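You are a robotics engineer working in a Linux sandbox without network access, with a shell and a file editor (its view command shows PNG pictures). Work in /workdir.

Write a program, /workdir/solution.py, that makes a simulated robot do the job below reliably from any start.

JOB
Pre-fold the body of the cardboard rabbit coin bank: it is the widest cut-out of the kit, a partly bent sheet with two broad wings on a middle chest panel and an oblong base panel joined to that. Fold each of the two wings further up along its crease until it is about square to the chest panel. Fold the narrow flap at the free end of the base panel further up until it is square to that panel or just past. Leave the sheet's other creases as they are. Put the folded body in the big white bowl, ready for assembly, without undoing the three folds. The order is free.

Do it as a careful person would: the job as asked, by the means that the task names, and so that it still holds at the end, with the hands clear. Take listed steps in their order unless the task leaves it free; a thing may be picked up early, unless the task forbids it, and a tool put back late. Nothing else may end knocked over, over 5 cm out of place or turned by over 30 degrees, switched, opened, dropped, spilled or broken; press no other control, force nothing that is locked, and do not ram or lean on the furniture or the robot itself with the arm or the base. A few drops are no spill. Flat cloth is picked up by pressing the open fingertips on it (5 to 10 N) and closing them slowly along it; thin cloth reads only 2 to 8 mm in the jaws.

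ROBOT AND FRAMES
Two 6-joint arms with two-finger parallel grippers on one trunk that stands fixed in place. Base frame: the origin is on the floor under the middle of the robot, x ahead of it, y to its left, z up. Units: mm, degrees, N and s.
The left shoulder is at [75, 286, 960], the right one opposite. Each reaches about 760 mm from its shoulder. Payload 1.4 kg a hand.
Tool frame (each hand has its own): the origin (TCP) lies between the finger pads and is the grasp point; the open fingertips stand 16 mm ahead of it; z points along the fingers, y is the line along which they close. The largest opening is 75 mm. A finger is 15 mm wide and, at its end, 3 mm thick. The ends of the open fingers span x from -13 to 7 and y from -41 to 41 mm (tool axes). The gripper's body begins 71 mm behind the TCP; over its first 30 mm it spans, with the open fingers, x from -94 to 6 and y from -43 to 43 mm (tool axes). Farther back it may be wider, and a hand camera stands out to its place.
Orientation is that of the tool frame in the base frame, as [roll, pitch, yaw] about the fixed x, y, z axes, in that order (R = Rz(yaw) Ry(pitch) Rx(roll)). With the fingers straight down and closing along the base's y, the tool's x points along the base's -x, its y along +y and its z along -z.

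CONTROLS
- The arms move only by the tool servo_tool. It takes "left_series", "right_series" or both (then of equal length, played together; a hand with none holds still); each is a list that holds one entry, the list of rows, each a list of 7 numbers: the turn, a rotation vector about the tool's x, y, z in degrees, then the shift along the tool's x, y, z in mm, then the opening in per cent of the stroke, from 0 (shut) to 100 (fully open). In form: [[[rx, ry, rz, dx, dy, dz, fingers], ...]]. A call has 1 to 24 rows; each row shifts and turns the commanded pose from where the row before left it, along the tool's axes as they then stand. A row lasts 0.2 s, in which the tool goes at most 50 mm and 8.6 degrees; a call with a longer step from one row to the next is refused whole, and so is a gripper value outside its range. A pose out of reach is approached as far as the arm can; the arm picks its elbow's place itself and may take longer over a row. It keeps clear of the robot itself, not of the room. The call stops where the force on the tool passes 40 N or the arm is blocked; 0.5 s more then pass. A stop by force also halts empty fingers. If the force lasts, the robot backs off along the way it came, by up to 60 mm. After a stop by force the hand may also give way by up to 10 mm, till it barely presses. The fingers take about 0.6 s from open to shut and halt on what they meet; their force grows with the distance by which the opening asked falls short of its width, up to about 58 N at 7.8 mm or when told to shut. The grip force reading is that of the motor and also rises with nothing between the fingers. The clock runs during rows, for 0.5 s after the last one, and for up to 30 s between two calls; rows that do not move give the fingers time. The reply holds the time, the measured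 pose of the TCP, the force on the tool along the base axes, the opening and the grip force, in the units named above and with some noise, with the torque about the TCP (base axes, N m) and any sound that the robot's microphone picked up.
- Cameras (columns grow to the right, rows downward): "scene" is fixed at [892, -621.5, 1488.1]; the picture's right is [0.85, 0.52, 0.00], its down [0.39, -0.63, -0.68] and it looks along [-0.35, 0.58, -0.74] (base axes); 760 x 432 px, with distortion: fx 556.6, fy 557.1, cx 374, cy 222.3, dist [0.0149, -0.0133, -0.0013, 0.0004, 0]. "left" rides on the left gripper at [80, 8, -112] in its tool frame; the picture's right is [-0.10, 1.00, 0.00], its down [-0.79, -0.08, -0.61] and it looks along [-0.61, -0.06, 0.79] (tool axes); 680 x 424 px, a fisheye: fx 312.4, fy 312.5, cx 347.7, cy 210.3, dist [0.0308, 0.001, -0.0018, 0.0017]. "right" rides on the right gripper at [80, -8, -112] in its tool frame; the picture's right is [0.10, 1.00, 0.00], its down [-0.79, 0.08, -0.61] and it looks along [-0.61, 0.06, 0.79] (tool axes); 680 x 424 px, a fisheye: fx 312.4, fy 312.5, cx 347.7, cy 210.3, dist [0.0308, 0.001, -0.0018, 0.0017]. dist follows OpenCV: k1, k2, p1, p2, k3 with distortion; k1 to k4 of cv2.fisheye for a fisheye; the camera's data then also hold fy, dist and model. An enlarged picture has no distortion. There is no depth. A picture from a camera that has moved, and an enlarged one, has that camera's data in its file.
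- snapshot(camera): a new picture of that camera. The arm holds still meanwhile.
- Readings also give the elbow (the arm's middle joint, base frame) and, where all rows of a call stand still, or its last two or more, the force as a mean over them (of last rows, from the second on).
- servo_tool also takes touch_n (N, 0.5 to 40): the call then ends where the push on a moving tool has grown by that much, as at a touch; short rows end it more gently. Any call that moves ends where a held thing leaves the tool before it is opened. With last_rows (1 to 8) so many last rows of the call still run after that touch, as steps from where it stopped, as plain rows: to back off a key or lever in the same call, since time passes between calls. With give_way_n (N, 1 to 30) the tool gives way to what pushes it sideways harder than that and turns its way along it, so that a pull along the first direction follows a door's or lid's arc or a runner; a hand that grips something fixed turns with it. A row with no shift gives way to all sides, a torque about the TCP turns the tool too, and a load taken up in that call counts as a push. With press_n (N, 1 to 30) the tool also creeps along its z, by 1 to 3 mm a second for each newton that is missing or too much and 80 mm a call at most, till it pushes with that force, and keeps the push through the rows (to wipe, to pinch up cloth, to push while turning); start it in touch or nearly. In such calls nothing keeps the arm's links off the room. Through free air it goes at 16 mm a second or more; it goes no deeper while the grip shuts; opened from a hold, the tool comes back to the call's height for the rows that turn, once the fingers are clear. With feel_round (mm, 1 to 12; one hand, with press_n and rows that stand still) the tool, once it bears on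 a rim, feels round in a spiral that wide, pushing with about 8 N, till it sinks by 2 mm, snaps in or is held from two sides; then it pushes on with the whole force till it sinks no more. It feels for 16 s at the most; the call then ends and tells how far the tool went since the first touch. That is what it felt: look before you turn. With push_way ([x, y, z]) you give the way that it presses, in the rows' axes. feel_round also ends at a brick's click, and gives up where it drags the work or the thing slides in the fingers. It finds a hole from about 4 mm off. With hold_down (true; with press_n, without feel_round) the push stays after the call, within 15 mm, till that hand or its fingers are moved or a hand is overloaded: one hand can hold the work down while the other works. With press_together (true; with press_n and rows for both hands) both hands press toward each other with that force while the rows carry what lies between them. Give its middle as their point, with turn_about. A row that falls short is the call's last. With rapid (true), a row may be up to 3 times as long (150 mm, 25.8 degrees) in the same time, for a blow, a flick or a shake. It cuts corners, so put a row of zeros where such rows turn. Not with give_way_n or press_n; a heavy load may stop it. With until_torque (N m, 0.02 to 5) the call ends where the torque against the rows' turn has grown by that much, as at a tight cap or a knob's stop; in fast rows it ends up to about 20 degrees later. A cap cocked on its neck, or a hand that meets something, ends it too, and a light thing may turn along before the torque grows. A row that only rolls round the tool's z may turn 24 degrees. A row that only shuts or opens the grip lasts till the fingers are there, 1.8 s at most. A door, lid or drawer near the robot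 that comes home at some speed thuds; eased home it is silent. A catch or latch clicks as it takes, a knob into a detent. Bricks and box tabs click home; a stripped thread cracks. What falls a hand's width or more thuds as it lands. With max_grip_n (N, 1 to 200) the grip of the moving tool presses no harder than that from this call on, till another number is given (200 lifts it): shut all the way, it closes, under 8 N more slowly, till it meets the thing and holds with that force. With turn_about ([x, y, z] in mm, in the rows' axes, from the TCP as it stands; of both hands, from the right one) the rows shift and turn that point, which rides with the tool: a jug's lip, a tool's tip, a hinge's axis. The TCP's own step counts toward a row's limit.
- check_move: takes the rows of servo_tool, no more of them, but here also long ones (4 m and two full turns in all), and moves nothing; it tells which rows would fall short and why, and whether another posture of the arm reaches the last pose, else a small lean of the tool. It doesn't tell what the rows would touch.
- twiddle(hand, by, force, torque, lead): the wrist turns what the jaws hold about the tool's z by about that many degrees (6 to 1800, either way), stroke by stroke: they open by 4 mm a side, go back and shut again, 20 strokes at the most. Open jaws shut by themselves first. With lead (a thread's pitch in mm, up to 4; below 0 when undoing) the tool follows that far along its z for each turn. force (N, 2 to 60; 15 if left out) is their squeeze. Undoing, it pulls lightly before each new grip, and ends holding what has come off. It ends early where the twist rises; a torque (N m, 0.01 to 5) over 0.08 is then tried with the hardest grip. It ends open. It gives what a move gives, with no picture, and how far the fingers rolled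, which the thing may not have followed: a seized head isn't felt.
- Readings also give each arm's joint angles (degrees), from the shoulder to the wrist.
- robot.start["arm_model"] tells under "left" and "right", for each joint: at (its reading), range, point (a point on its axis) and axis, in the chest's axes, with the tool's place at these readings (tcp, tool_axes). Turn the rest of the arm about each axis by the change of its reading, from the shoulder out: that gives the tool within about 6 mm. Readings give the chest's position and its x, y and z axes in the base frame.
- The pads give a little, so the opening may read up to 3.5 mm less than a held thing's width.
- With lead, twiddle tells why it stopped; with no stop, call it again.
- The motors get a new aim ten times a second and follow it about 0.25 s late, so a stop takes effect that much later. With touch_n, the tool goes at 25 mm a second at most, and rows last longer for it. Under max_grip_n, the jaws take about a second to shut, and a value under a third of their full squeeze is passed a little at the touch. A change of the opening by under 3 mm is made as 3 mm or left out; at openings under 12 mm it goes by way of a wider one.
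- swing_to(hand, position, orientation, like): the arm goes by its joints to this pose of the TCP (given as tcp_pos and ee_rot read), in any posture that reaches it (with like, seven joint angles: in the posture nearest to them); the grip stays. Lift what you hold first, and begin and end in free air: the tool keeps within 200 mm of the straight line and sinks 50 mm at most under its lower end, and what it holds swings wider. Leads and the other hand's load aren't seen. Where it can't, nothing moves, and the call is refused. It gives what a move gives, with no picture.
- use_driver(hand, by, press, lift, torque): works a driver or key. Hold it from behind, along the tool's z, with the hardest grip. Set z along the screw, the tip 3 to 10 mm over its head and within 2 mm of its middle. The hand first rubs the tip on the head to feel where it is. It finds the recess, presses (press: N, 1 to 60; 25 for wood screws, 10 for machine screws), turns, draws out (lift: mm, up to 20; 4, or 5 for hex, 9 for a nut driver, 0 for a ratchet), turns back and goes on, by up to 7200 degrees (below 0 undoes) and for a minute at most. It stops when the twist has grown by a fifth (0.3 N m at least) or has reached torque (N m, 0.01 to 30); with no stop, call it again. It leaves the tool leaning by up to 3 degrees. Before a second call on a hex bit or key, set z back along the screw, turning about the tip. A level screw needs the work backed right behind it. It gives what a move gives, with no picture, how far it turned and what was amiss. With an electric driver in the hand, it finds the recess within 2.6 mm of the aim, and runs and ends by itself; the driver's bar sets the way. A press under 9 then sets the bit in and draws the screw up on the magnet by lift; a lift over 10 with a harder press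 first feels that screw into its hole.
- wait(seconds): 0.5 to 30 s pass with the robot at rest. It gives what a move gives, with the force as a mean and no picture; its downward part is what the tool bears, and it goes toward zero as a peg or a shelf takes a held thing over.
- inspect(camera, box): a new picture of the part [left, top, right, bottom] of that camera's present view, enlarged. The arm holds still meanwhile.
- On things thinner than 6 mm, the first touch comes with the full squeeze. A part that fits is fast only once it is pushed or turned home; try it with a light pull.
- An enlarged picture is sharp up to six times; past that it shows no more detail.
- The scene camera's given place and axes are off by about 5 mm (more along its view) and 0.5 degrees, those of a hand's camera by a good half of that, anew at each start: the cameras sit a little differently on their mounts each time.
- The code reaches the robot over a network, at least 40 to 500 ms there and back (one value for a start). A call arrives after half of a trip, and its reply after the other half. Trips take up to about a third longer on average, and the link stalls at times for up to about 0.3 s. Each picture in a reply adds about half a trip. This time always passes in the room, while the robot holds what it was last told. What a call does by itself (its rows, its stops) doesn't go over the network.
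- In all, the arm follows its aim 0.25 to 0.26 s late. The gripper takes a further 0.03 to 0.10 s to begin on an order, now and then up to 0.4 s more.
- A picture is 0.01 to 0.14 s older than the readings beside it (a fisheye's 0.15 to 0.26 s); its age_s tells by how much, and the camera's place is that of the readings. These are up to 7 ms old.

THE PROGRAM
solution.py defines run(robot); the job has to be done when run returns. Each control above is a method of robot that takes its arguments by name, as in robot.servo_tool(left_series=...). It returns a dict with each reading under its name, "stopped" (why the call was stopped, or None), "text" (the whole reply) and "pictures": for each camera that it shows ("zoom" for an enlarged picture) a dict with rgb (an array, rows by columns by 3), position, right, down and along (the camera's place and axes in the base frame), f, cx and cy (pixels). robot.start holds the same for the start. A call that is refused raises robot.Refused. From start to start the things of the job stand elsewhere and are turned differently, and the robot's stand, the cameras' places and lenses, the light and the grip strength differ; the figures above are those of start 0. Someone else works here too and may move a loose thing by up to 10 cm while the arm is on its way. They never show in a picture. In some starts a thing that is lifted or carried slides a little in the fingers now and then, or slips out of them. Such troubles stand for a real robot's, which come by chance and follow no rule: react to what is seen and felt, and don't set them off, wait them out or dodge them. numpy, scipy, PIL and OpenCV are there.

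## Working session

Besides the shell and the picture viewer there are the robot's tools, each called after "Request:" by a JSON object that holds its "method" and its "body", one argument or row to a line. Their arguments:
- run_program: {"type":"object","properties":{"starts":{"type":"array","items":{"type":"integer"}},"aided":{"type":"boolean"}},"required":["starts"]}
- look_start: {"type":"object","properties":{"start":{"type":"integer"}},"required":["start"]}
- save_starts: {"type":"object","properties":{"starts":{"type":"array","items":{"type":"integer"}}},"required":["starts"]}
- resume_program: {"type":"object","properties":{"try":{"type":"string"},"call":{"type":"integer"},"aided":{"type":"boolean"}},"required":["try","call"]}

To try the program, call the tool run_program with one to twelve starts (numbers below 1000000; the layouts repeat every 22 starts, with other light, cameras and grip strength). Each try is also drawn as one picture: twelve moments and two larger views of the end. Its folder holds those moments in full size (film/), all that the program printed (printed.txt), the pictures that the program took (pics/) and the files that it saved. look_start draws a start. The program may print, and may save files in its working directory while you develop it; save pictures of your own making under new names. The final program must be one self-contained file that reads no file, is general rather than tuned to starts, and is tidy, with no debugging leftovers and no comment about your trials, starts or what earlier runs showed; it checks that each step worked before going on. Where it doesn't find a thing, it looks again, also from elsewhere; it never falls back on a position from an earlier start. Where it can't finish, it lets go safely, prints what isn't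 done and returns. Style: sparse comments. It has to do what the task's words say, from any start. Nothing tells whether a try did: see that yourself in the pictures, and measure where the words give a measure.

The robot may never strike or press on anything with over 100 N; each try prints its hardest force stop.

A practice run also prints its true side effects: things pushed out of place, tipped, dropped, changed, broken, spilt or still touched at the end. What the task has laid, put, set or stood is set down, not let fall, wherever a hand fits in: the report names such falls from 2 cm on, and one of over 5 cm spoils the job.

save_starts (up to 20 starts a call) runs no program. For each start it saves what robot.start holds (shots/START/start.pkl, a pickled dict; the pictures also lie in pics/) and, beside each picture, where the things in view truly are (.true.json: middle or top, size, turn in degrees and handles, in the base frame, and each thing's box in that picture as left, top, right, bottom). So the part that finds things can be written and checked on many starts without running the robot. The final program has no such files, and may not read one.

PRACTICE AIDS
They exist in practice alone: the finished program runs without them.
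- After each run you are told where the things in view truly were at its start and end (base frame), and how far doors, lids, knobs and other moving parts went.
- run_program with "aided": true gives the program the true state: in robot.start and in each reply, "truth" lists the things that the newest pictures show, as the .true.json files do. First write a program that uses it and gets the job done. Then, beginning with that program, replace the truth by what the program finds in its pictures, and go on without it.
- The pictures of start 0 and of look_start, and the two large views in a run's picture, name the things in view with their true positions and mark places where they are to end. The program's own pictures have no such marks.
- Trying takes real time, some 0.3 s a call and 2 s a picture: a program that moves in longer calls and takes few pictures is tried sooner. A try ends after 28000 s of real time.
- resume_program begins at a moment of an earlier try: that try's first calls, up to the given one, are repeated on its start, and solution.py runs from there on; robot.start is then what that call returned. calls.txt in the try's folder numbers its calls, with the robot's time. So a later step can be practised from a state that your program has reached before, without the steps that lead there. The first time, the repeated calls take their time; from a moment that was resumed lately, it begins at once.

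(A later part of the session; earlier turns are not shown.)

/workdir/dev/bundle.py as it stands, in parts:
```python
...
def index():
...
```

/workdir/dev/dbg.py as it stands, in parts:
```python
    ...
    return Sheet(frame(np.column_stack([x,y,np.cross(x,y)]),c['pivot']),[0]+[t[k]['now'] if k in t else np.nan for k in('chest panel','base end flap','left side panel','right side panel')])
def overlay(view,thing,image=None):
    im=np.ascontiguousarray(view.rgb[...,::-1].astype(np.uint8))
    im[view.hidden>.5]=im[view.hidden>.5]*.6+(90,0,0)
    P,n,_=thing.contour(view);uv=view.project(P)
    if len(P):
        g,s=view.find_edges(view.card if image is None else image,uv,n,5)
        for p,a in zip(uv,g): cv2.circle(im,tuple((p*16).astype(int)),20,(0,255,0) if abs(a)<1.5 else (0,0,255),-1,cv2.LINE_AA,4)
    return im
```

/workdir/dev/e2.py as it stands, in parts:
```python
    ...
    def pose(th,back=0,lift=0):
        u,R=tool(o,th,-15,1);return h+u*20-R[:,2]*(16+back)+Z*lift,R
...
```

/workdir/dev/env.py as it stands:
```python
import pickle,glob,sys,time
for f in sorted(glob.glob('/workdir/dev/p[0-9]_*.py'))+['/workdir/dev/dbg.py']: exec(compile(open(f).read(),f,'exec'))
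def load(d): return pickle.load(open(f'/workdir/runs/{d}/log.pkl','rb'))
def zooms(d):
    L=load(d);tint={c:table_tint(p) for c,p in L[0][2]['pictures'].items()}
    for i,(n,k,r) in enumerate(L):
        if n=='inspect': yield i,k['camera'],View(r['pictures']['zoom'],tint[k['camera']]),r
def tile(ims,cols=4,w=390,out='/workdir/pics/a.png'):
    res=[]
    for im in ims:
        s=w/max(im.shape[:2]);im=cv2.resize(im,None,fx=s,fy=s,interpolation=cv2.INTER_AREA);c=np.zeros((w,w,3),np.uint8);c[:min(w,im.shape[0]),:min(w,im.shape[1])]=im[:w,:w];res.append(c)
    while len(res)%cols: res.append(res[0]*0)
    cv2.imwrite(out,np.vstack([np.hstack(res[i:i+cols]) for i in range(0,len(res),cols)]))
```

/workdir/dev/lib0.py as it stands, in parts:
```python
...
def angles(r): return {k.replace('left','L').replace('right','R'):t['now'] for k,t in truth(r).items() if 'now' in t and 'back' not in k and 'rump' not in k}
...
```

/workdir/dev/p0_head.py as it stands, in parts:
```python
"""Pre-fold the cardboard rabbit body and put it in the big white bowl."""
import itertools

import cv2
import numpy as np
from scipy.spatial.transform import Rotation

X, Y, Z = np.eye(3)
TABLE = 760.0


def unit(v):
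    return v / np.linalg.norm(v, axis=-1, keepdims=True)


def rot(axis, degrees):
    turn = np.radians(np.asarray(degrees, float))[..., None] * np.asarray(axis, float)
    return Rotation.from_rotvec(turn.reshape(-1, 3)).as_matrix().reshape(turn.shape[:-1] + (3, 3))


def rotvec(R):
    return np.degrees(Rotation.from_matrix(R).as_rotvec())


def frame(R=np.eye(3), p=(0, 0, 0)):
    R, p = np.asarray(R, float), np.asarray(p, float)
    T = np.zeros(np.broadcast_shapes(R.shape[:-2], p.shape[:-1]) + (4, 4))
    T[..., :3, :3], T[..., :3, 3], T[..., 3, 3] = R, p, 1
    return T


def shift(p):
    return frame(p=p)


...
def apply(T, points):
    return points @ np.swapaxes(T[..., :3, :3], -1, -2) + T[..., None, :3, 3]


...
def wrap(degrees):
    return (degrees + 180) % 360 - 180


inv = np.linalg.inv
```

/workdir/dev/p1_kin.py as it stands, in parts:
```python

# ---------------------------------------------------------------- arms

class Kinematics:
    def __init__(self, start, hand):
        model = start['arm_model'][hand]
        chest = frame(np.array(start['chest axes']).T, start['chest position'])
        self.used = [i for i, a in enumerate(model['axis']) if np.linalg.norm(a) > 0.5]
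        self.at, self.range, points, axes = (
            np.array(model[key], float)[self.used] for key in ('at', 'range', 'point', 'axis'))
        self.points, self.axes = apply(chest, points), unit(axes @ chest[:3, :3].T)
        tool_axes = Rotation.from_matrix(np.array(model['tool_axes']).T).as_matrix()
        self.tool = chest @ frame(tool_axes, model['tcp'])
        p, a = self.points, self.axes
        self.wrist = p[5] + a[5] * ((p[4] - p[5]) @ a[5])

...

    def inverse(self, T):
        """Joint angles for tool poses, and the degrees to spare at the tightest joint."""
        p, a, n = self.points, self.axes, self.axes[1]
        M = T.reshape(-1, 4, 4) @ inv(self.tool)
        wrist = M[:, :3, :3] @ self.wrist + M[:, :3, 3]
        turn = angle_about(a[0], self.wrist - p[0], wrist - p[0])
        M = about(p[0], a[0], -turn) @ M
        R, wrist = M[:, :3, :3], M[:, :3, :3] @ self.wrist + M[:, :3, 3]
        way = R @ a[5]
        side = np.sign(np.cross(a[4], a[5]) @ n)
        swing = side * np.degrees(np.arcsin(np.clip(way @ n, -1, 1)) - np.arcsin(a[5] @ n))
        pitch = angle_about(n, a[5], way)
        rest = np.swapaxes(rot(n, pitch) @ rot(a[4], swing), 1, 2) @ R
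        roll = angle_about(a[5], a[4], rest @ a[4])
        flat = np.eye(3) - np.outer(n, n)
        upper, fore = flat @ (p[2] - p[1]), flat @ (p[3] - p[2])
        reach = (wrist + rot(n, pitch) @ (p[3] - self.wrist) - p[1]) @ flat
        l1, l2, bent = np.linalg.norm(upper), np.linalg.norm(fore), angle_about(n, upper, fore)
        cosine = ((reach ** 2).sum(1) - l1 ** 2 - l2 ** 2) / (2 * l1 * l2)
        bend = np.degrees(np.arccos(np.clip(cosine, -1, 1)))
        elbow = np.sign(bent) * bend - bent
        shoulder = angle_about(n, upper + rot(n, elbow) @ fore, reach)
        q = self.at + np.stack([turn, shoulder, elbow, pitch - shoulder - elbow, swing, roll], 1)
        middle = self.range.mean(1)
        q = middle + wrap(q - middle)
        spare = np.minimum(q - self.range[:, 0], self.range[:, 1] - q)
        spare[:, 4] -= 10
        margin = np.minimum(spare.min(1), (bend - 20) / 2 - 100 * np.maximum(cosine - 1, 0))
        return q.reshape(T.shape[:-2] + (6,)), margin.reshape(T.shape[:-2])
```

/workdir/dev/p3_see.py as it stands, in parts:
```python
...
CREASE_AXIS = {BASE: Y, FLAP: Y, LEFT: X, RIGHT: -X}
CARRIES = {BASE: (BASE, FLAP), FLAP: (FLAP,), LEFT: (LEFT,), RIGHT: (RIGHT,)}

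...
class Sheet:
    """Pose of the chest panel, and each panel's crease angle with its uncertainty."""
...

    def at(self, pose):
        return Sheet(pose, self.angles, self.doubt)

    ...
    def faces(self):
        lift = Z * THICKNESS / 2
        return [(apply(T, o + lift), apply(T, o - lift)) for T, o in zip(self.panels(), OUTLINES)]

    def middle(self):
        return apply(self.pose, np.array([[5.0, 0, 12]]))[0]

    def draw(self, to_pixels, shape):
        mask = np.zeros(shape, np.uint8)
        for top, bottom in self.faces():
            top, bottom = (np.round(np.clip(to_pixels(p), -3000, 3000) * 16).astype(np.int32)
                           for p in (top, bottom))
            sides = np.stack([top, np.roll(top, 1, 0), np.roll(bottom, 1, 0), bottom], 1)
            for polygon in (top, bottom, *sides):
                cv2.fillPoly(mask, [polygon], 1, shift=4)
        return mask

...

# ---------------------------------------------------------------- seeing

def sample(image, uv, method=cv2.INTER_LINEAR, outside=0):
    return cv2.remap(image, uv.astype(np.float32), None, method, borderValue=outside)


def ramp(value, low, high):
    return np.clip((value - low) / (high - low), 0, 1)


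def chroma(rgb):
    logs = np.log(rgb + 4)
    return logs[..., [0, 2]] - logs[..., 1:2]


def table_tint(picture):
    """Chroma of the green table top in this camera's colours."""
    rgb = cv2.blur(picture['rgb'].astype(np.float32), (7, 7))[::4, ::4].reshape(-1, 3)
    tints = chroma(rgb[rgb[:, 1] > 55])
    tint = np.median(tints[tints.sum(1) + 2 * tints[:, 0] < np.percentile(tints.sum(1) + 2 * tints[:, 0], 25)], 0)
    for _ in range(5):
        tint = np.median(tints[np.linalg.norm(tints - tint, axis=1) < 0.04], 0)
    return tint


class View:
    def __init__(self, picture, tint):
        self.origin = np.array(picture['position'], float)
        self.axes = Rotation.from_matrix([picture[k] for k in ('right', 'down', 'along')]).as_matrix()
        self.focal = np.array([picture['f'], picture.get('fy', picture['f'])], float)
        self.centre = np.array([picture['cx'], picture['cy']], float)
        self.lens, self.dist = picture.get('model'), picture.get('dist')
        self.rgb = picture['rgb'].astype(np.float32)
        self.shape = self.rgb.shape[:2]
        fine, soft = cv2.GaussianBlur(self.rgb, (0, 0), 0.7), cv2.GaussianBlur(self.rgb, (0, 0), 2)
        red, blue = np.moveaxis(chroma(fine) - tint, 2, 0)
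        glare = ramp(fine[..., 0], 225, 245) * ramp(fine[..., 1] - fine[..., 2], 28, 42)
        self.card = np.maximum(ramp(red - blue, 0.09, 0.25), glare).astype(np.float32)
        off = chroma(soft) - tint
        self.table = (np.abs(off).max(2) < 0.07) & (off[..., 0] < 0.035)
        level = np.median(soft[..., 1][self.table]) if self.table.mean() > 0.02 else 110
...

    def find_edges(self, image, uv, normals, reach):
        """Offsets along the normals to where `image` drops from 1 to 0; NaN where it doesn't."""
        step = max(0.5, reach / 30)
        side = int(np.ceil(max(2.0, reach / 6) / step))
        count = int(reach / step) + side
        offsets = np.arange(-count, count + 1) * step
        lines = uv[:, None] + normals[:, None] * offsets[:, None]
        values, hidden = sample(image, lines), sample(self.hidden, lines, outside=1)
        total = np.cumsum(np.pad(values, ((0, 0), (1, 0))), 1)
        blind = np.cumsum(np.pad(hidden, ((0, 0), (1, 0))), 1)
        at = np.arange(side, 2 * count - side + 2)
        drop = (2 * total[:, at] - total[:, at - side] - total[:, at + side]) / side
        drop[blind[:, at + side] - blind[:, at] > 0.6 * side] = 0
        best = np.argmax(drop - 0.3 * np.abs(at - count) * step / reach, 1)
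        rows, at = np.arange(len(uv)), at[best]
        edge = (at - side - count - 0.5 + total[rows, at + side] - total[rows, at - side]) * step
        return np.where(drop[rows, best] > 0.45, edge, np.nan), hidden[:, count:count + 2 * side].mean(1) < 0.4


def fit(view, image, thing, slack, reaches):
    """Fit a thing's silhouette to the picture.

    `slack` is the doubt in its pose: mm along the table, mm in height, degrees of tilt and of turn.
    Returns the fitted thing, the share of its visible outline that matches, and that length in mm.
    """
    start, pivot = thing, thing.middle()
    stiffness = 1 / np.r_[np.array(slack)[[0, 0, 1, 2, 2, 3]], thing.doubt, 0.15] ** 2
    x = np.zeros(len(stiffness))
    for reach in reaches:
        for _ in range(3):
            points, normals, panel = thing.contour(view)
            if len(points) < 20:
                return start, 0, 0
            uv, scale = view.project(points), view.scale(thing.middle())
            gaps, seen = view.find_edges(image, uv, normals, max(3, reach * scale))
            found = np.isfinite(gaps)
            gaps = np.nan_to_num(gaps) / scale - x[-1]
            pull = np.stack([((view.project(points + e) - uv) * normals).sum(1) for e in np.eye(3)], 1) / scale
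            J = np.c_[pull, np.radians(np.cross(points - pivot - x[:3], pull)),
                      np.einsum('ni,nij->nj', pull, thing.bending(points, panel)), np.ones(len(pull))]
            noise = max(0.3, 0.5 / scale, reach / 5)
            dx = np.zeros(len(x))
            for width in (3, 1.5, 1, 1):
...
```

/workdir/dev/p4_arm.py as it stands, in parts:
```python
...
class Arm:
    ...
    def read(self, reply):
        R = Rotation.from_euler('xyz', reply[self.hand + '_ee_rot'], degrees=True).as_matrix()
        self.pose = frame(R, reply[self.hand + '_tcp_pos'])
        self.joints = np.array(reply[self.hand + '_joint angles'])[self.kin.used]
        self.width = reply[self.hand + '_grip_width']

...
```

```bash
cd /workdir/dev; python3 - <<'E'
import re
s=open('p0_head.py').read()
s=s.replace("import itertools\n\nimport cv2\nimport numpy as np\n","import itertools\nfrom collections import namedtuple\n\nimport cv2\nimport numpy as np\nfrom scipy.optimize import least_squares\n")
s=s.replace("TABLE = 760.0\n","TABLE = 760.0\ninv = np.linalg.inv\n").replace("\n\n\ninv = np.linalg.inv\n","\n\n\ndef ramp(value, low, high):\n    return np.clip((value - low) / (high - low), 0, 1)\n")
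open('p0_head.py','w').write(s)

s=open('p1_kin.py').read()
s=s.replace("# ---------------------------------------------------------------- arms","# ---------------------------------------------------------------- kinematics")
s=s.replace("""        self.used = [i for""","""        used = [i for""").replace("[self.used]","[used]")
s=s.replace("def inverse(self, T):","def inverse(self, T, bias=0):").replace("q = middle + wrap(q - middle)","q = middle + wrap(q - bias - middle)")
s+='''

def gripper_parts(opening):
    """Convex pieces of the gripper in the tool frame: four for the fingers, then the body."""
    sections = [(16, -5, 3.3), (-18, -31, 9.5), (-57, -70, 26)]
    parts = []
    for side in (1, -1):
        rings = [[(x, side * (opening / 2 + y), z) for x in (6, back) for y in (0, thick)]
                 for z, back, thick in sections]
        parts += [rings[0] + rings[1], rings[1] + rings[2]]
    half = max(50, opening / 2 + 26)
    parts.append(list(itertools.product((-94, 8), (-half, half), (-57, -90))))
    return np.array(parts, float)


def hand_points(opening):
    camera = list(itertools.product((62, 98), (-22, 22), (-128, -96)))
    wrist = list(itertools.product((-110, -5), (-45, 45), (-150, -220)))
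    parts = gripper_parts(opening)
    return np.vstack([*parts, *(parts[:4, :4] + parts[:4, 4:]) / 2, camera, wrist])


def fingertip_outline(opening):
    """Points and tangents on the fingers' edges that the hand camera sees against the background."""
    lines = [((5.5, 3.7, 13), (5.5, 8.4, -13), 26), ((5.5, 0.5, 16), (5.5, 2.8, 16), 6),
             ((4.5, 0, 15), (-4, 0, 15), 10), ((-6.6, 0, 13), (-24.3, 0, -10), 18)]
    points = np.vstack([np.linspace(*line) for line in lines]) + Y * opening / 2
    tangents = np.vstack([[unit(np.subtract(b, a))] * n for a, b, n in lines])
    return [np.vstack([p, p * (1, -1, 1)]) for p in (points, tangents)]
'''
open('p1_kin.py','w').write(s)

s=open('p3_see.py').read()
a,b=s.split("# ---------------------------------------------------------------- seeing")
fit=b[b.index("def fit("):]
edges=b[b.index("    def find_edges"):b.index("def fit(")]
a=a.replace("""    def at(self, pose):
        return Sheet""","""    def at(self, pose):
        return Sheet""").replace("""    def middle(self):
        return apply(self.pose, np.array([[5.0, 0, 12]]))[0]
""","""    def points(self):
        return self.edges()[0][::3]

    def middle(self):
        return self.pose[:3, :3] @ SHEET_MIDDLE + self.pose[:3, 3]

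    def shade(self, view):
        return view.card
""").replace("CARRIES =","SHEET_MIDDLE = np.array([5.0, 0, 12])\nCARRIES =")
a=a.replace("""    def draw(self, to_pixels, shape):
        mask = np.zeros(shape, np.uint8)
        for top, bottom in self.faces():
            top, bottom = (np.round(np.clip(to_pixels(p), -3000, 3000) * 16).astype(np.int32)
                           for p in (top, bottom))
""","""    def draw(self, to_pixels, shape):
        mask = np.zeros(shape, np.uint8)
        for top, bottom in self.faces():
            top, bottom = subpixels(to_pixels(top)), subpixels(to_pixels(bottom))
""")
a+='''# ---------------------------------------------------------------- the bowl

BOWL_RADIUS, BOWL_HEIGHT = 74.5, 68.0
BOWL_OUTSIDE = np.array([(33, 1), (50, 16), (61, 30), (69, 45), (73.5, 58), (BOWL_RADIUS, 66.5)])
BOWL_INSIDE = np.array([(0, 8), (30, 8), (46, 18), (57, 31), (65, 46), (71, BOWL_HEIGHT)])


class Bowl:
    def __init__(self, pose):
        self.pose, self.angles, self.doubt = pose, np.zeros(0), np.zeros(0)

    def at(self, pose):
        return Bowl(pose)

    def points(self):
        ring = rot(Z, np.arange(0, 360, 1.5)) @ X
        return apply(self.pose, np.vstack([ring * r + Z * z for r, z in BOWL_OUTSIDE]))

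    def middle(self):
        return self.pose[:3, 2] * BOWL_HEIGHT + self.pose[:3, 3]

    def shade(self, view):
        return view.white

    def draw(self, to_pixels, shape):
        hull = cv2.convexHull(subpixels(to_pixels(self.points())))
        return cv2.fillPoly(np.zeros(shape, np.uint8), [hull], 1, shift=4)

    def contour(self, view):
        points = self.points()
        uv = view.project(points)
        hull = cv2.convexHull(uv.astype(np.float32), returnPoints=False)[:, 0]
        way = uv[np.roll(hull, -1)] - uv[np.roll(hull, 1)]
        return points[hull], unit(way)[:, ::-1] * (1, -1), np.zeros(len(hull))

    def bending(self, points, panel):
        return np.zeros((len(points), 3, 0))

    def polar(self, points):
        p = points - self.pose[:3, 3]
        return np.linalg.norm(p[..., :2], axis=-1), p[..., 2]

    def clearance(self, points):
        """Rough distance of points from the bowl's wall."""
        r, z = self.polar(points)
        wall = np.interp(z, BOWL_OUTSIDE[:, 1], BOWL_OUTSIDE[:, 0]) - 2
        return np.hypot(0.8 * (r - wall), np.maximum(z - BOWL_HEIGHT, 0)) - 2

    def headroom(self, points):
        """How far points could sink before they meet the bowl."""
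        r, z = self.polar(points)
        return (z - np.interp(r, *BOWL_INSIDE.T)).min(-1)


'''
b='''# ---------------------------------------------------------------- seeing

def sample(image, uv, method=cv2.INTER_LINEAR, outside=0):
    return cv2.remap(image, uv.astype(np.float32), None, method, borderValue=outside)


def subpixels(uv):
    return np.round(np.clip(uv, -3000, 3000) * 16).astype(np.int32)


def chroma(rgb):
    logs = np.log(rgb + 4)
    return logs[..., [0, 2]] - logs[..., 1:2]


def table_tint(picture):
    """Chroma of the green table top in this camera's colours."""
    rgb = cv2.blur(picture['rgb'].astype(np.float32), (7, 7))[::4, ::4].reshape(-1, 3)
    tints = chroma(rgb[rgb[:, 1] > 55])
    green = tints @ (-3, -1)
    tint = np.median(tints[green > np.percentile(green, 75)], 0)
    for _ in range(5):
        tint = np.median(tints[np.linalg.norm(tints - tint, axis=1) < 0.04], 0)
    return tint


def camera_pose(picture):
    axes = np.array([picture[key] for key in ('right', 'down', 'along')]).T
    return frame(Rotation.from_matrix(axes).as_matrix(), picture['position'])


class Camera:
    def __init__(self, picture, pose):
        self.origin, self.axes = pose[:3, 3], pose[:3, :3]
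        self.focal = np.array([picture['f'], picture.get('fy', picture['f'])], float)
        self.centre = np.array([picture['cx'], picture['cy']], float)
        self.lens, self.dist = picture.get('model'), picture.get('dist')
        self.shape = picture['rgb'].shape[:2]

    def project(self, points):
        p = (points - self.origin) @ self.axes
        if self.lens == 'fisheye':
            r = np.maximum(np.linalg.norm(p[..., :2], axis=-1, keepdims=True), 1e-9)
            t = np.arctan2(r, p[..., 2:])
            xy = p[..., :2] / r * t * np.polyval([*self.dist[::-1], 1], np.minimum(t, 1.5) ** 2)
        else:
            xy = p[..., :2] / np.maximum(p[..., 2:], 1e-3)
            if self.lens:
                r2 = np.minimum((xy ** 2).sum(-1, keepdims=True), 1)
                xy = xy * (1 + self.dist[0] * r2 + self.dist[1] * r2 ** 2)
        return self.centre + self.focal * xy

    def scale(self, point):
        return self.focal[0] / np.linalg.norm(point - self.origin)

    def box(self, thing, margin):
        uv, size = self.project(thing.points()), np.array(self.shape[::-1])
        margin *= self.scale(thing.middle())
        low = np.clip(uv.min(0) - margin, 0, size - 60)
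        return [int(v) for v in (*low, *np.clip(uv.max(0) + margin, low + 60, size))]


class View(Camera):
    """A picture, sorted by colour into card, white ware, table and what the robot hides."""

    def __init__(self, picture, pose, tint, blockers=()):
        super().__init__(picture, pose)
        self.rgb = picture['rgb'].astype(np.float32)
        fine, soft = cv2.GaussianBlur(self.rgb, (0, 0), 0.7), cv2.GaussianBlur(self.rgb, (0, 0), 2)
        red, blue = np.moveaxis(chroma(fine) - tint, 2, 0)
        glare = ramp(fine[..., 0], 225, 245) * ramp(fine[..., 1] - fine[..., 2], 28, 42)
        self.card = np.maximum(ramp(red - blue, 0.09, 0.25), glare).astype(np.float32)
        blocked = np.zeros(self.shape, np.uint8)
        for points in blockers:
            hull = cv2.convexHull(subpixels(self.project(points)))
            cv2.fillPoly(blocked, [hull], 1, shift=4)
            cv2.polylines(blocked, [hull], True, 1, int(self.focal[0] / 60), shift=4)
        off, light = chroma(soft) - tint, soft[..., 1]
        green = (np.abs(off).max(2) < 0.07) & (off[..., 0] < 0.035) & (blocked == 0) & (light > 25)
        level = np.median(light[green]) if green.mean() > 0.02 else 110
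        self.table = (green & (light < 1.5 * level)).astype(np.float32)
        neutral = ramp(off.sum(2), 0.04, 0.08)
        bright = ramp(fine[..., 2] * np.exp(-tint[1]) / level + 0.45 * neutral, 1.35, 1.6)
        self.white = (bright * (1 - self.card)).astype(np.float32)
        grey = (neutral > 0.9) & (light < level) & (self.card < 0.5)
        self.hidden = (grey | (light < 8) | (blocked > 0)).astype(np.float32)

'''+edges+fit.replace("def fit(view, image, thing","def fit(view, thing").replace("view.find_edges(image,","view.find_edges(thing.shade(view),")+'''

MAP_STEP, MAP_CORNER, MAP_SHAPE = 2.5, np.array([60.0, -750.0]), (600, 400)


def table_map(view, image, height, outside=0):
    """The picture as seen from above on a level plane; columns run along x, rows along y."""
    rows, columns = np.indices(MAP_SHAPE)
    xy = np.stack([columns, rows], -1) * MAP_STEP + MAP_CORNER
    uv = view.project(np.dstack([xy, np.full(MAP_SHAPE, height)]))
    return sample(image, uv, outside=outside)


def disc(radius):
    n = 2 * int(radius / MAP_STEP) + 1
    return cv2.getStructuringElement(cv2.MORPH_ELLIPSE, (n, n)).astype(np.float32)


def search(view, shapes, radius):
    """Where the silhouette of one of these shapes stands out in the picture, best first."""
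    height = shapes[0].middle()[2]
    hidden = table_map(view, view.hidden, height, 1)
    shade = table_map(view, shapes[0].shade(view), height) * (1 - hidden)
    bare = table_map(view, view.table, height)

    def mean(image, size):
        return cv2.filter2D(image, -1, disc(size) / disc(size).sum())

    promise = mean(shade, 0.8 * radius) * mean(bare + 0.3 * hidden, 2 * radius)
    half, play, found = int(2.4 * radius / MAP_STEP), int(0.6 * radius / MAP_STEP), []
    shade, hidden = np.pad(shade, half + play), np.pad(hidden, half + play, constant_values=1)
    for _ in range(6):
        _, top, _, (column, row) = cv2.minMaxLoc(promise)
        if top < 0.06:
            break
        cv2.circle(promise, (column, row), int(radius / MAP_STEP), 0, -1)
        spot = np.r_[np.array([column, row]) * MAP_STEP + MAP_CORNER, height]
        window = np.s_[row:row + 2 * (half + play) + 1, column:column + 2 * (half + play) + 1]

        def to_map(points, spot=spot):
            rays = points - view.origin
            hits = view.origin + rays * (height - view.origin[2]) / np.minimum(rays[:, 2:], -1)
            return (hits - spot)[:, :2] / MAP_STEP + half

        for shape in shapes:
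            shape = shape.at(shift((spot - shape.middle()) * (1, 1, 0)) @ shape.pose)
            inner = shape.draw(to_map, (2 * half + 1,) * 2).astype(np.float32)
            outer = cv2.dilate(inner, disc(15).astype(np.uint8))
            both, around, unseen = (cv2.matchTemplate(image[window], mask, cv2.TM_CCORR) for image, mask
                                    in ((shade, inner), (shade, outer - inner), (hidden, inner)))
            overlap = both / (inner.sum() - 0.7 * unseen + 1.5 * around + 1)
            _, score, _, offset = cv2.minMaxLoc(overlap)
            found.append((score, shape.at(shift(np.r_[np.subtract(offset, play) * MAP_STEP, 0]) @ shape.pose)))
    return [shape for score, shape in sorted(found, key=lambda f: -f[0]) if score > 0.4]
'''
open('p3_see.py','w').write(a+b)
E
cat > t.py <<'E'
exec(open('env.py').read())
ims=[]
for i in range(22):
    s=pickle.load(open(f'../shots/{i}/start.pkl','rb'));p=s['pictures']['scene'];v=View(p,camera_pose(p),table_tint(p))
    t={x['name']:x for x in json.load(open(f'../shots/{i}/pics/000_scene.true.json'))['things']}
    t0=time.time()
    c=search(v,[Sheet(frame(rot(Z,a),Z*(TABLE+.85))) for a in range(0,360,15)],60)
    f=[fit(v,x,(15,5,1,10),(10,5,3)) for x in c[:3]];b=max(f,key=lambda x:x[1])
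    c2=search(v,[Bowl(shift(Z*TABLE))],75);f2=[fit(v,x,(15,5,1,1),(10,5,3)) for x in c2[:3]];b2=max(f2,key=lambda x:x[1])
    print(i,len(c),[round(x[1],2).item() for x in f],b[0].pose[:3,3]-t['chest panel']['pivot'],rotvec(b[0].pose[:3,:3]),b[0].angles[1:],'|',[round(x[1],2).item() for x in f2],b2[0].pose[:3,3]-t['sponge bowl']['centre']+[0,0,34],'%.1f'%(time.time()-t0))
    if i in(0,2,4,8,14,15):
        u=v.project(b2[0].middle()).astype(int);ims.append(overlay(v,b2[0],3)[(u[1]-60)*3:(u[1]+80)*3,(u[0]-70)*3:(u[0]+70)*3])
        ims.append(cv2.cvtColor((table_map(v,v.table,760)*255).astype(np.uint8),cv2.COLOR_GRAY2BGR))
tile(ims)
E
sed -i 's/^import pickle,glob,sys,time/import pickle,glob,sys,time,json/' env.py
python3 - <<'E'
s=open('dbg.py').read()
s=s[:s.index('def overlay')]+'''def overlay(view,thing,z=1):
    im=np.ascontiguousarray(view.rgb[...,::-1].astype(np.uint8))
    im[view.hidden>.5]=im[view.hidden>.5]*.6+(90,0,0)
    im=cv2.resize(im,None,fx=z,fy=z)
    P,n,_=thing.contour(view);uv=view.project(P)
    if len(P):
        g,s=view.find_edges(thing.shade(view),uv,n,5)
        for p,a in zip(uv,g): cv2.circle(im,tuple((np.clip((p+.5)*z-.5,-999,9999)*16).astype(int)),20,(0,255,0) if abs(a)<1.5 else (0,0,255),-1,cv2.LINE_AA,4)
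    return im
'''
open('dbg.py','w').write(s)
E
python3 t.py
```

```text
0 139 [0.8, 0.62, 0.79] [ 8.6 -2.2  9.4] [0.5 1.1 2.1] [ 8.3 38.4 42.7 42.1] | [0.89, 0.89, 0.89] [11.  -6.8 18.9] 1.0
1 118 [0.74, 0.3, 0.48] [0.7 1.9 5.5] [-0.4  1.  -1.8] [ 8.2 43.6 42.7 44. ] | [0.68, 0.68, 0.65] [-2.4 -0.4  6.7] 0.9
2 119 [0.79, 0.19, 0.29] [-7.8 -1.   7.4] [0.6 0.5 0.7] [ 8.5 41.5 41.1 43.1] | [1.0, 1.0, 1.0] [-7.9 -4.6 14.4] 1.0
3 144 [0.92, 0.28, 0.3] [4.4 5.6 5.9] [-0.4  0.1  0.4] [ 7.2 43.  42.1 42.3] | [0.95, 0.95, 0.95] [ 4.8 12.1 14.1] 1.0
4 124 [0.76, 0.6, 0.24] [12.2 -6.5  3.4] [0.  1.1 1.6] [ 9.  44.6 44.4 42.2] | [1.0, 1.0, 1.0] [14.1 -9.5 14.6] 0.9
5 141 [0.8, 0.43, 0.45] [-7.1 -1.5  6.1] [0.2 1.2 0.6] [10.2 43.8 43.6 40.9] | [1.0, 1.0, 1.0] [-6.  -2.5 14.1] 1.0
6 142 [0.76, 0.38, 0.42] [-4.6 13.7  8.1] [0.3 1.4 1.4] [11.4 40.  42.5 40.8] | [1.0, 0.99, 1.0] [ 0.5  7.6 23.2] 1.0
7 131 [0.82, 0.39, 0.36] [-8.5 12.7  4.7] [0.2 1.2 0.8] [10.4 42.2 44.5 39. ] | [1.0, 1.0, 1.0] [-6.1  9.7 13.4] 1.0
8 138 [0.82, 0.83, 0.22] [ 6.5 -0.5  7.1] [-1.6 -1.1  0.7] [ 7.1 41.5 41.2 41.1] | [0.64, 0.06, 0.06] [ 8.6  0.3 10.9] 1.0
9 130 [0.71, 0.32, 0.44] [-4.3 -0.3  3.8] [0.5 0.9 1.2] [ 8.9 45.3 44.2 40.9] | [0.77, 0.77, 0.77] [-3.4 -2.8 10.2] 1.0
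10 137 [0.82, 0.45, 0.42] [-6.8 -2.9  7. ] [0.2 1.1 1.5] [ 9.4 41.3 42.6 41.8] | [1.0, 1.0, 1.0] [-5.2 -4.1 15.8] 1.1
11 117 [0.79, 0.29, 0.41] [-1.6 -9.7  1.8] [0.1 0.8 1.1] [ 8.2 44.1 44.3 42.4] | [0.78, 0.78, 0.78] [-2.  -8.2  4.6] 0.9
12 139 [0.78, 0.4, 0.43] [-15.5  -5.4   3.8] [0.1 1.3 1.8] [10.4 43.4 43.6 40.4] | [1.0, 1.0, 1.0] [-12.5  -4.7  13.8] 0.9
13 139 [0.81, 0.4, 0.46] [-0.7 -4.1  3.9] [0.1 1.1 0.6] [ 9.5 42.3 43.6 41.4] | [1.0, 1.0, 1.0] [ 0.7 -4.9 12. ] 0.9
14 142 [0.75, 0.4, 0.31] [ 1.3 -6.9  3.3] [-0.7  0.7 -0.4] [ 8.3 45.  40.2 44.2] | [0.64, 0.64, 0.65] [ 1.2 -2.9  7.5] 0.8
15 144 [0.87, 0.88, 0.38] [-2.5  4.7  8.6] [-1.8 -1.  -0.1] [ 7.5 41.8 42.9 50.5] | [0.73, 0.73, 0.73] [-2.5  6.  11.8] 0.8
16 138 [0.81, 0.82, 0.26] [ 4.6 -1.7  6.2] [-1.6 -0.9 -0.2] [ 7.1 40.9 42.6 42.7] | [0.66, 0.66, 0.05] [ 3.   0.3 12.5] 0.8
17 141 [0.9, 0.3, 0.38] [0.1 1.7 6.4] [0.3 0.7 0.2] [ 7.2 44.2 44.7 41.5] | [1.0, 1.0, 1.0] [ 0.7 -1.8 14.3] 0.8
18 144 [0.91, 0.27, 0.26] [6.3 3.9 7.8] [-0.4  0.4 -0.5] [ 6.7 45.1 42.9 43.9] | [1.0, 1.0, 1.0] [ 4.8  4.7 13. ] 0.9
19 144 [0.93, 0.29, 0.36] [-5.7  3.7  3.2] [-0.4  0.1 -0.2] [ 7.8 44.8 43.5 43.9] | [1.0, 1.0, 1.0] [-8.1  6.3  8. ] 0.9
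20 144 [0.67, 0.4, 0.62] [-3.6 16.8  7.4] [-1.3  0.2 -0.8] [ 8.2 40.7 46.3 45.2] | [0.62, 0.1, 0.06] [-4.1  7.8  4.6] 1.1
21 138 [0.94, 0.43, 0.43] [5.3 5.2 5.8] [ 0.1  0.9 -0. ] [ 7.3 45.2 44.3 42.6] | [1.0, 1.0, 1.0] [ 5.5  6.4 11.2] 1.1
```

View /workdir/pics/a.png

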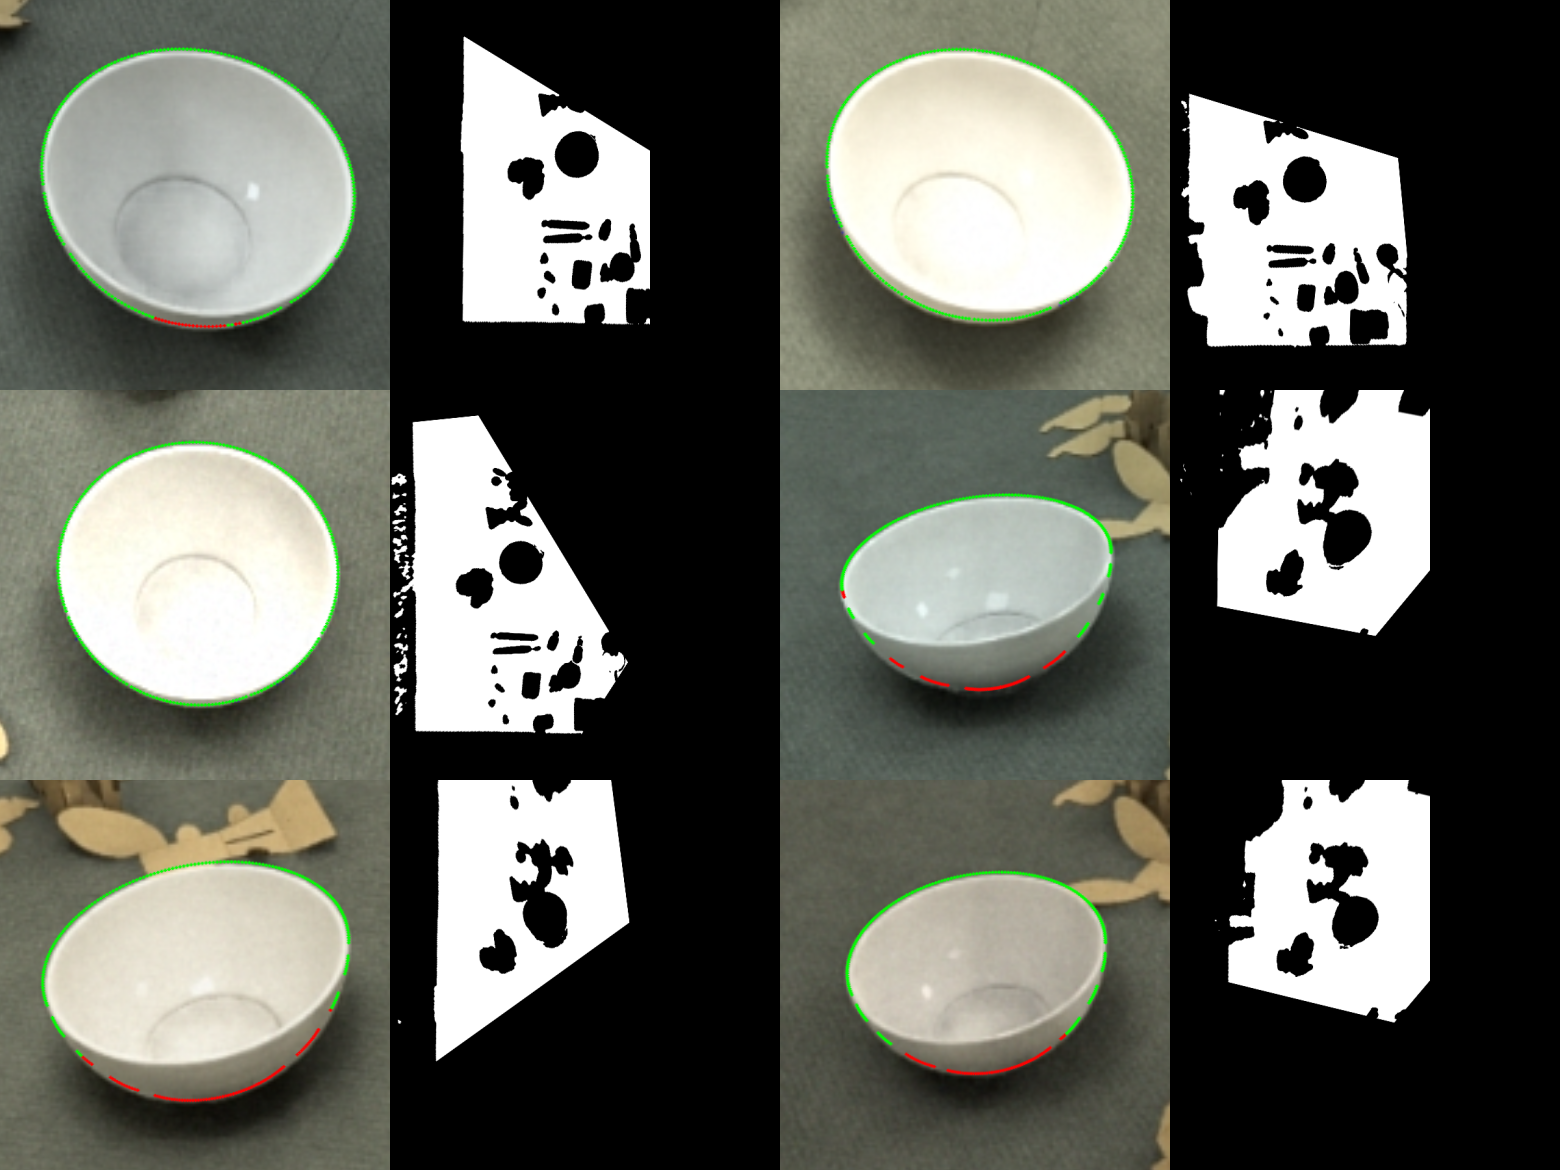

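```bash
cd /workdir/dev; wc -l *.py; cat p0_head.py p1_kin.py p2_model.py
```

```text
   22 bp.py
   62 bundle.py
   15 col.py
   32 dbg.py
   29 e1.py
   32 e2.py
   25 e3.py
   13 env.py
   38 feas.py
   44 kin.py
   45 lib0.py
   14 mont.py
   58 p0_head.py
   81 p1_kin.py
   17 p2_model.py
  354 p3_see.py
   59 p4_arm.py
   14 t.py
  954 total
"""Pre-fold the cardboard rabbit body and put it in the big white bowl."""
import itertools
from collections import namedtuple

import cv2
import numpy as np
from scipy.optimize import least_squares
from scipy.spatial.transform import Rotation

X, Y, Z = np.eye(3)
TABLE = 760.0
inv = np.linalg.inv


def unit(v):
    return v / np.linalg.norm(v, axis=-1, keepdims=True)


def rot(axis, degrees):
    turn = np.radians(np.asarray(degrees, float))[..., None] * np.asarray(axis, float)
    return Rotation.from_rotvec(turn.reshape(-1, 3)).as_matrix().reshape(turn.shape[:-1] + (3, 3))


def rotvec(R):
    return np.degrees(Rotation.from_matrix(R).as_rotvec())


def frame(R=np.eye(3), p=(0, 0, 0)):
    R, p = np.asarray(R, float), np.asarray(p, float)
    T = np.zeros(np.broadcast_shapes(R.shape[:-2], p.shape[:-1]) + (4, 4))
    T[..., :3, :3], T[..., :3, 3], T[..., 3, 3] = R, p, 1
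    return T


def shift(p):
    return frame(p=p)


def about(point, axis, degrees):
    R = rot(axis, degrees)
    return frame(R, point - R @ point)


def apply(T, points):
    return points @ np.swapaxes(T[..., :3, :3], -1, -2) + T[..., None, :3, 3]


def angle_about(axis, a, b):
    a = a - np.multiply.outer(a @ axis, axis)
    return np.degrees(np.arctan2(np.cross(a, b) @ axis, (a * b).sum(-1)))


def wrap(degrees):
    return (degrees + 180) % 360 - 180


def ramp(value, low, high):
    return np.clip((value - low) / (high - low), 0, 1)


# ---------------------------------------------------------------- kinematics

class Kinematics:
    def __init__(self, start, hand):
        model = start['arm_model'][hand]
        chest = frame(np.array(start['chest axes']).T, start['chest position'])
        used = [i for i, a in enumerate(model['axis']) if np.linalg.norm(a) > 0.5]
        self.at, self.range, points, axes = (
            np.array(model[key], float)[used] for key in ('at', 'range', 'point', 'axis'))
        self.points, self.axes = apply(chest, points), unit(axes @ chest[:3, :3].T)
        tool_axes = Rotation.from_matrix(np.array(model['tool_axes']).T).as_matrix()
        self.tool = chest @ frame(tool_axes, model['tcp'])
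        p, a = self.points, self.axes
        self.wrist = p[5] + a[5] * ((p[4] - p[5]) @ a[5])

    def forward(self, q):
        T = np.eye(4)
        for i in range(6):
            T = T @ about(self.points[i], self.axes[i], q[..., i] - self.at[i])
        return T @ self.tool

    def inverse(self, T, bias=0):
        """Joint angles for tool poses, and the degrees to spare at the tightest joint."""
        p, a, n = self.points, self.axes, self.axes[1]
        M = T.reshape(-1, 4, 4) @ inv(self.tool)
        wrist = M[:, :3, :3] @ self.wrist + M[:, :3, 3]
        turn = angle_about(a[0], self.wrist - p[0], wrist - p[0])
        M = about(p[0], a[0], -turn) @ M
        R, wrist = M[:, :3, :3], M[:, :3, :3] @ self.wrist + M[:, :3, 3]
        way = R @ a[5]
        side = np.sign(np.cross(a[4], a[5]) @ n)
        swing = side * np.degrees(np.arcsin(np.clip(way @ n, -1, 1)) - np.arcsin(a[5] @ n))
        pitch = angle_about(n, a[5], way)
        rest = np.swapaxes(rot(n, pitch) @ rot(a[4], swing), 1, 2) @ R
        roll = angle_about(a[5], a[4], rest @ a[4])
        flat = np.eye(3) - np.outer(n, n)
        upper, fore = flat @ (p[2] - p[1]), flat @ (p[3] - p[2])
        reach = (wrist + rot(n, pitch) @ (p[3] - self.wrist) - p[1]) @ flat
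        l1, l2, bent = np.linalg.norm(upper), np.linalg.norm(fore), angle_about(n, upper, fore)
        cosine = ((reach ** 2).sum(1) - l1 ** 2 - l2 ** 2) / (2 * l1 * l2)
        bend = np.degrees(np.arccos(np.clip(cosine, -1, 1)))
        elbow = np.sign(bent) * bend - bent
        shoulder = angle_about(n, upper + rot(n, elbow) @ fore, reach)
        q = self.at + np.stack([turn, shoulder, elbow, pitch - shoulder - elbow, swing, roll], 1)
        middle = self.range.mean(1)
        q = middle + wrap(q - bias - middle)
        spare = np.minimum(q - self.range[:, 0], self.range[:, 1] - q)
        spare[:, 4] -= 10
        margin = np.minimum(spare.min(1), (bend - 20) / 2 - 100 * np.maximum(cosine - 1, 0))
        return q.reshape(T.shape[:-2] + (6,)), margin.reshape(T.shape[:-2])


def gripper_parts(opening):
    """Convex pieces of the gripper in the tool frame: four for the fingers, then the body."""
    sections = [(16, -5, 3.3), (-18, -31, 9.5), (-57, -70, 26)]
    parts = []
    for side in (1, -1):
        rings = [[(x, side * (opening / 2 + y), z) for x in (6, back) for y in (0, thick)]
                 for z, back, thick in sections]
        parts += [rings[0] + rings[1], rings[1] + rings[2]]
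    half = max(50, opening / 2 + 26)
    parts.append(list(itertools.product((-94, 8), (-half, half), (-57, -90))))
    return np.array(parts, float)


def hand_points(opening):
    camera = list(itertools.product((62, 98), (-22, 22), (-128, -96)))
    wrist = list(itertools.product((-110, -5), (-45, 45), (-150, -220)))
    parts = gripper_parts(opening)
    return np.vstack([*parts, *(parts[:4, :4] + parts[:4, 4:]) / 2, camera, wrist])


def fingertip_outline(opening):
    """Points and tangents on the fingers' edges that the hand camera sees against the background."""
    lines = [((5.5, 3.7, 13), (5.5, 8.4, -13), 26), ((5.5, 0.5, 16), (5.5, 2.8, 16), 6),
             ((4.5, 0, 15), (-4, 0, 15), 10), ((-6.6, 0, 13), (-24.3, 0, -10), 18)]
    points = np.vstack([np.linspace(*line) for line in lines]) + Y * opening / 2
    tangents = np.vstack([[unit(np.subtract(b, a))] * n for a, b, n in lines])
    return [np.vstack([p, p * (1, -1, 1)]) for p in (points, tangents)]


# ---------------------------------------------------------------- the sheet

# Sheet frame: origin in the middle of the crease between chest and base, x to the neck, z up.
CHEST, BASE, FLAP, LEFT, RIGHT = range(5)
NAMES = {FLAP: 'end flap', LEFT: 'left wing', RIGHT: 'right wing'}
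THICKNESS = 1.7
BASE_LENGTH = 49.5
WING_ROOT, WING_SLANT = 33.1, 17.5
HALF_CHEST = [(0, 33.1), (54.3, 16.3), (56.1, 9.3), (57, 0)]
HALF_BASE = [(0, 32.9), (-17.2, 33.4), (-17.9, 39), (-20.3, 42.2), (-23.6, 43), (-26.4, 41.5),
             (-28.5, 38.4), (-29.4, 33.8), (-49.5, 34.1)]
HALF_FLAP = [(0, 34), (-0.9, 33.7), (-11.7, 13.8)]
WING = [(1.9, 0), (-6.7, 11.1), (-2.7, 44.4), (9.1, 53.3), (20.3, 61.4), (29.4, 59.6), (37.4, 47.8),
        (51.1, 49.4), (61.4, 41.5), (67.2, 23.7), (62.9, 13.4), (71, 8.1), (67.3, 0.4), (58.9, 2.9),
        (57, 0)]
```

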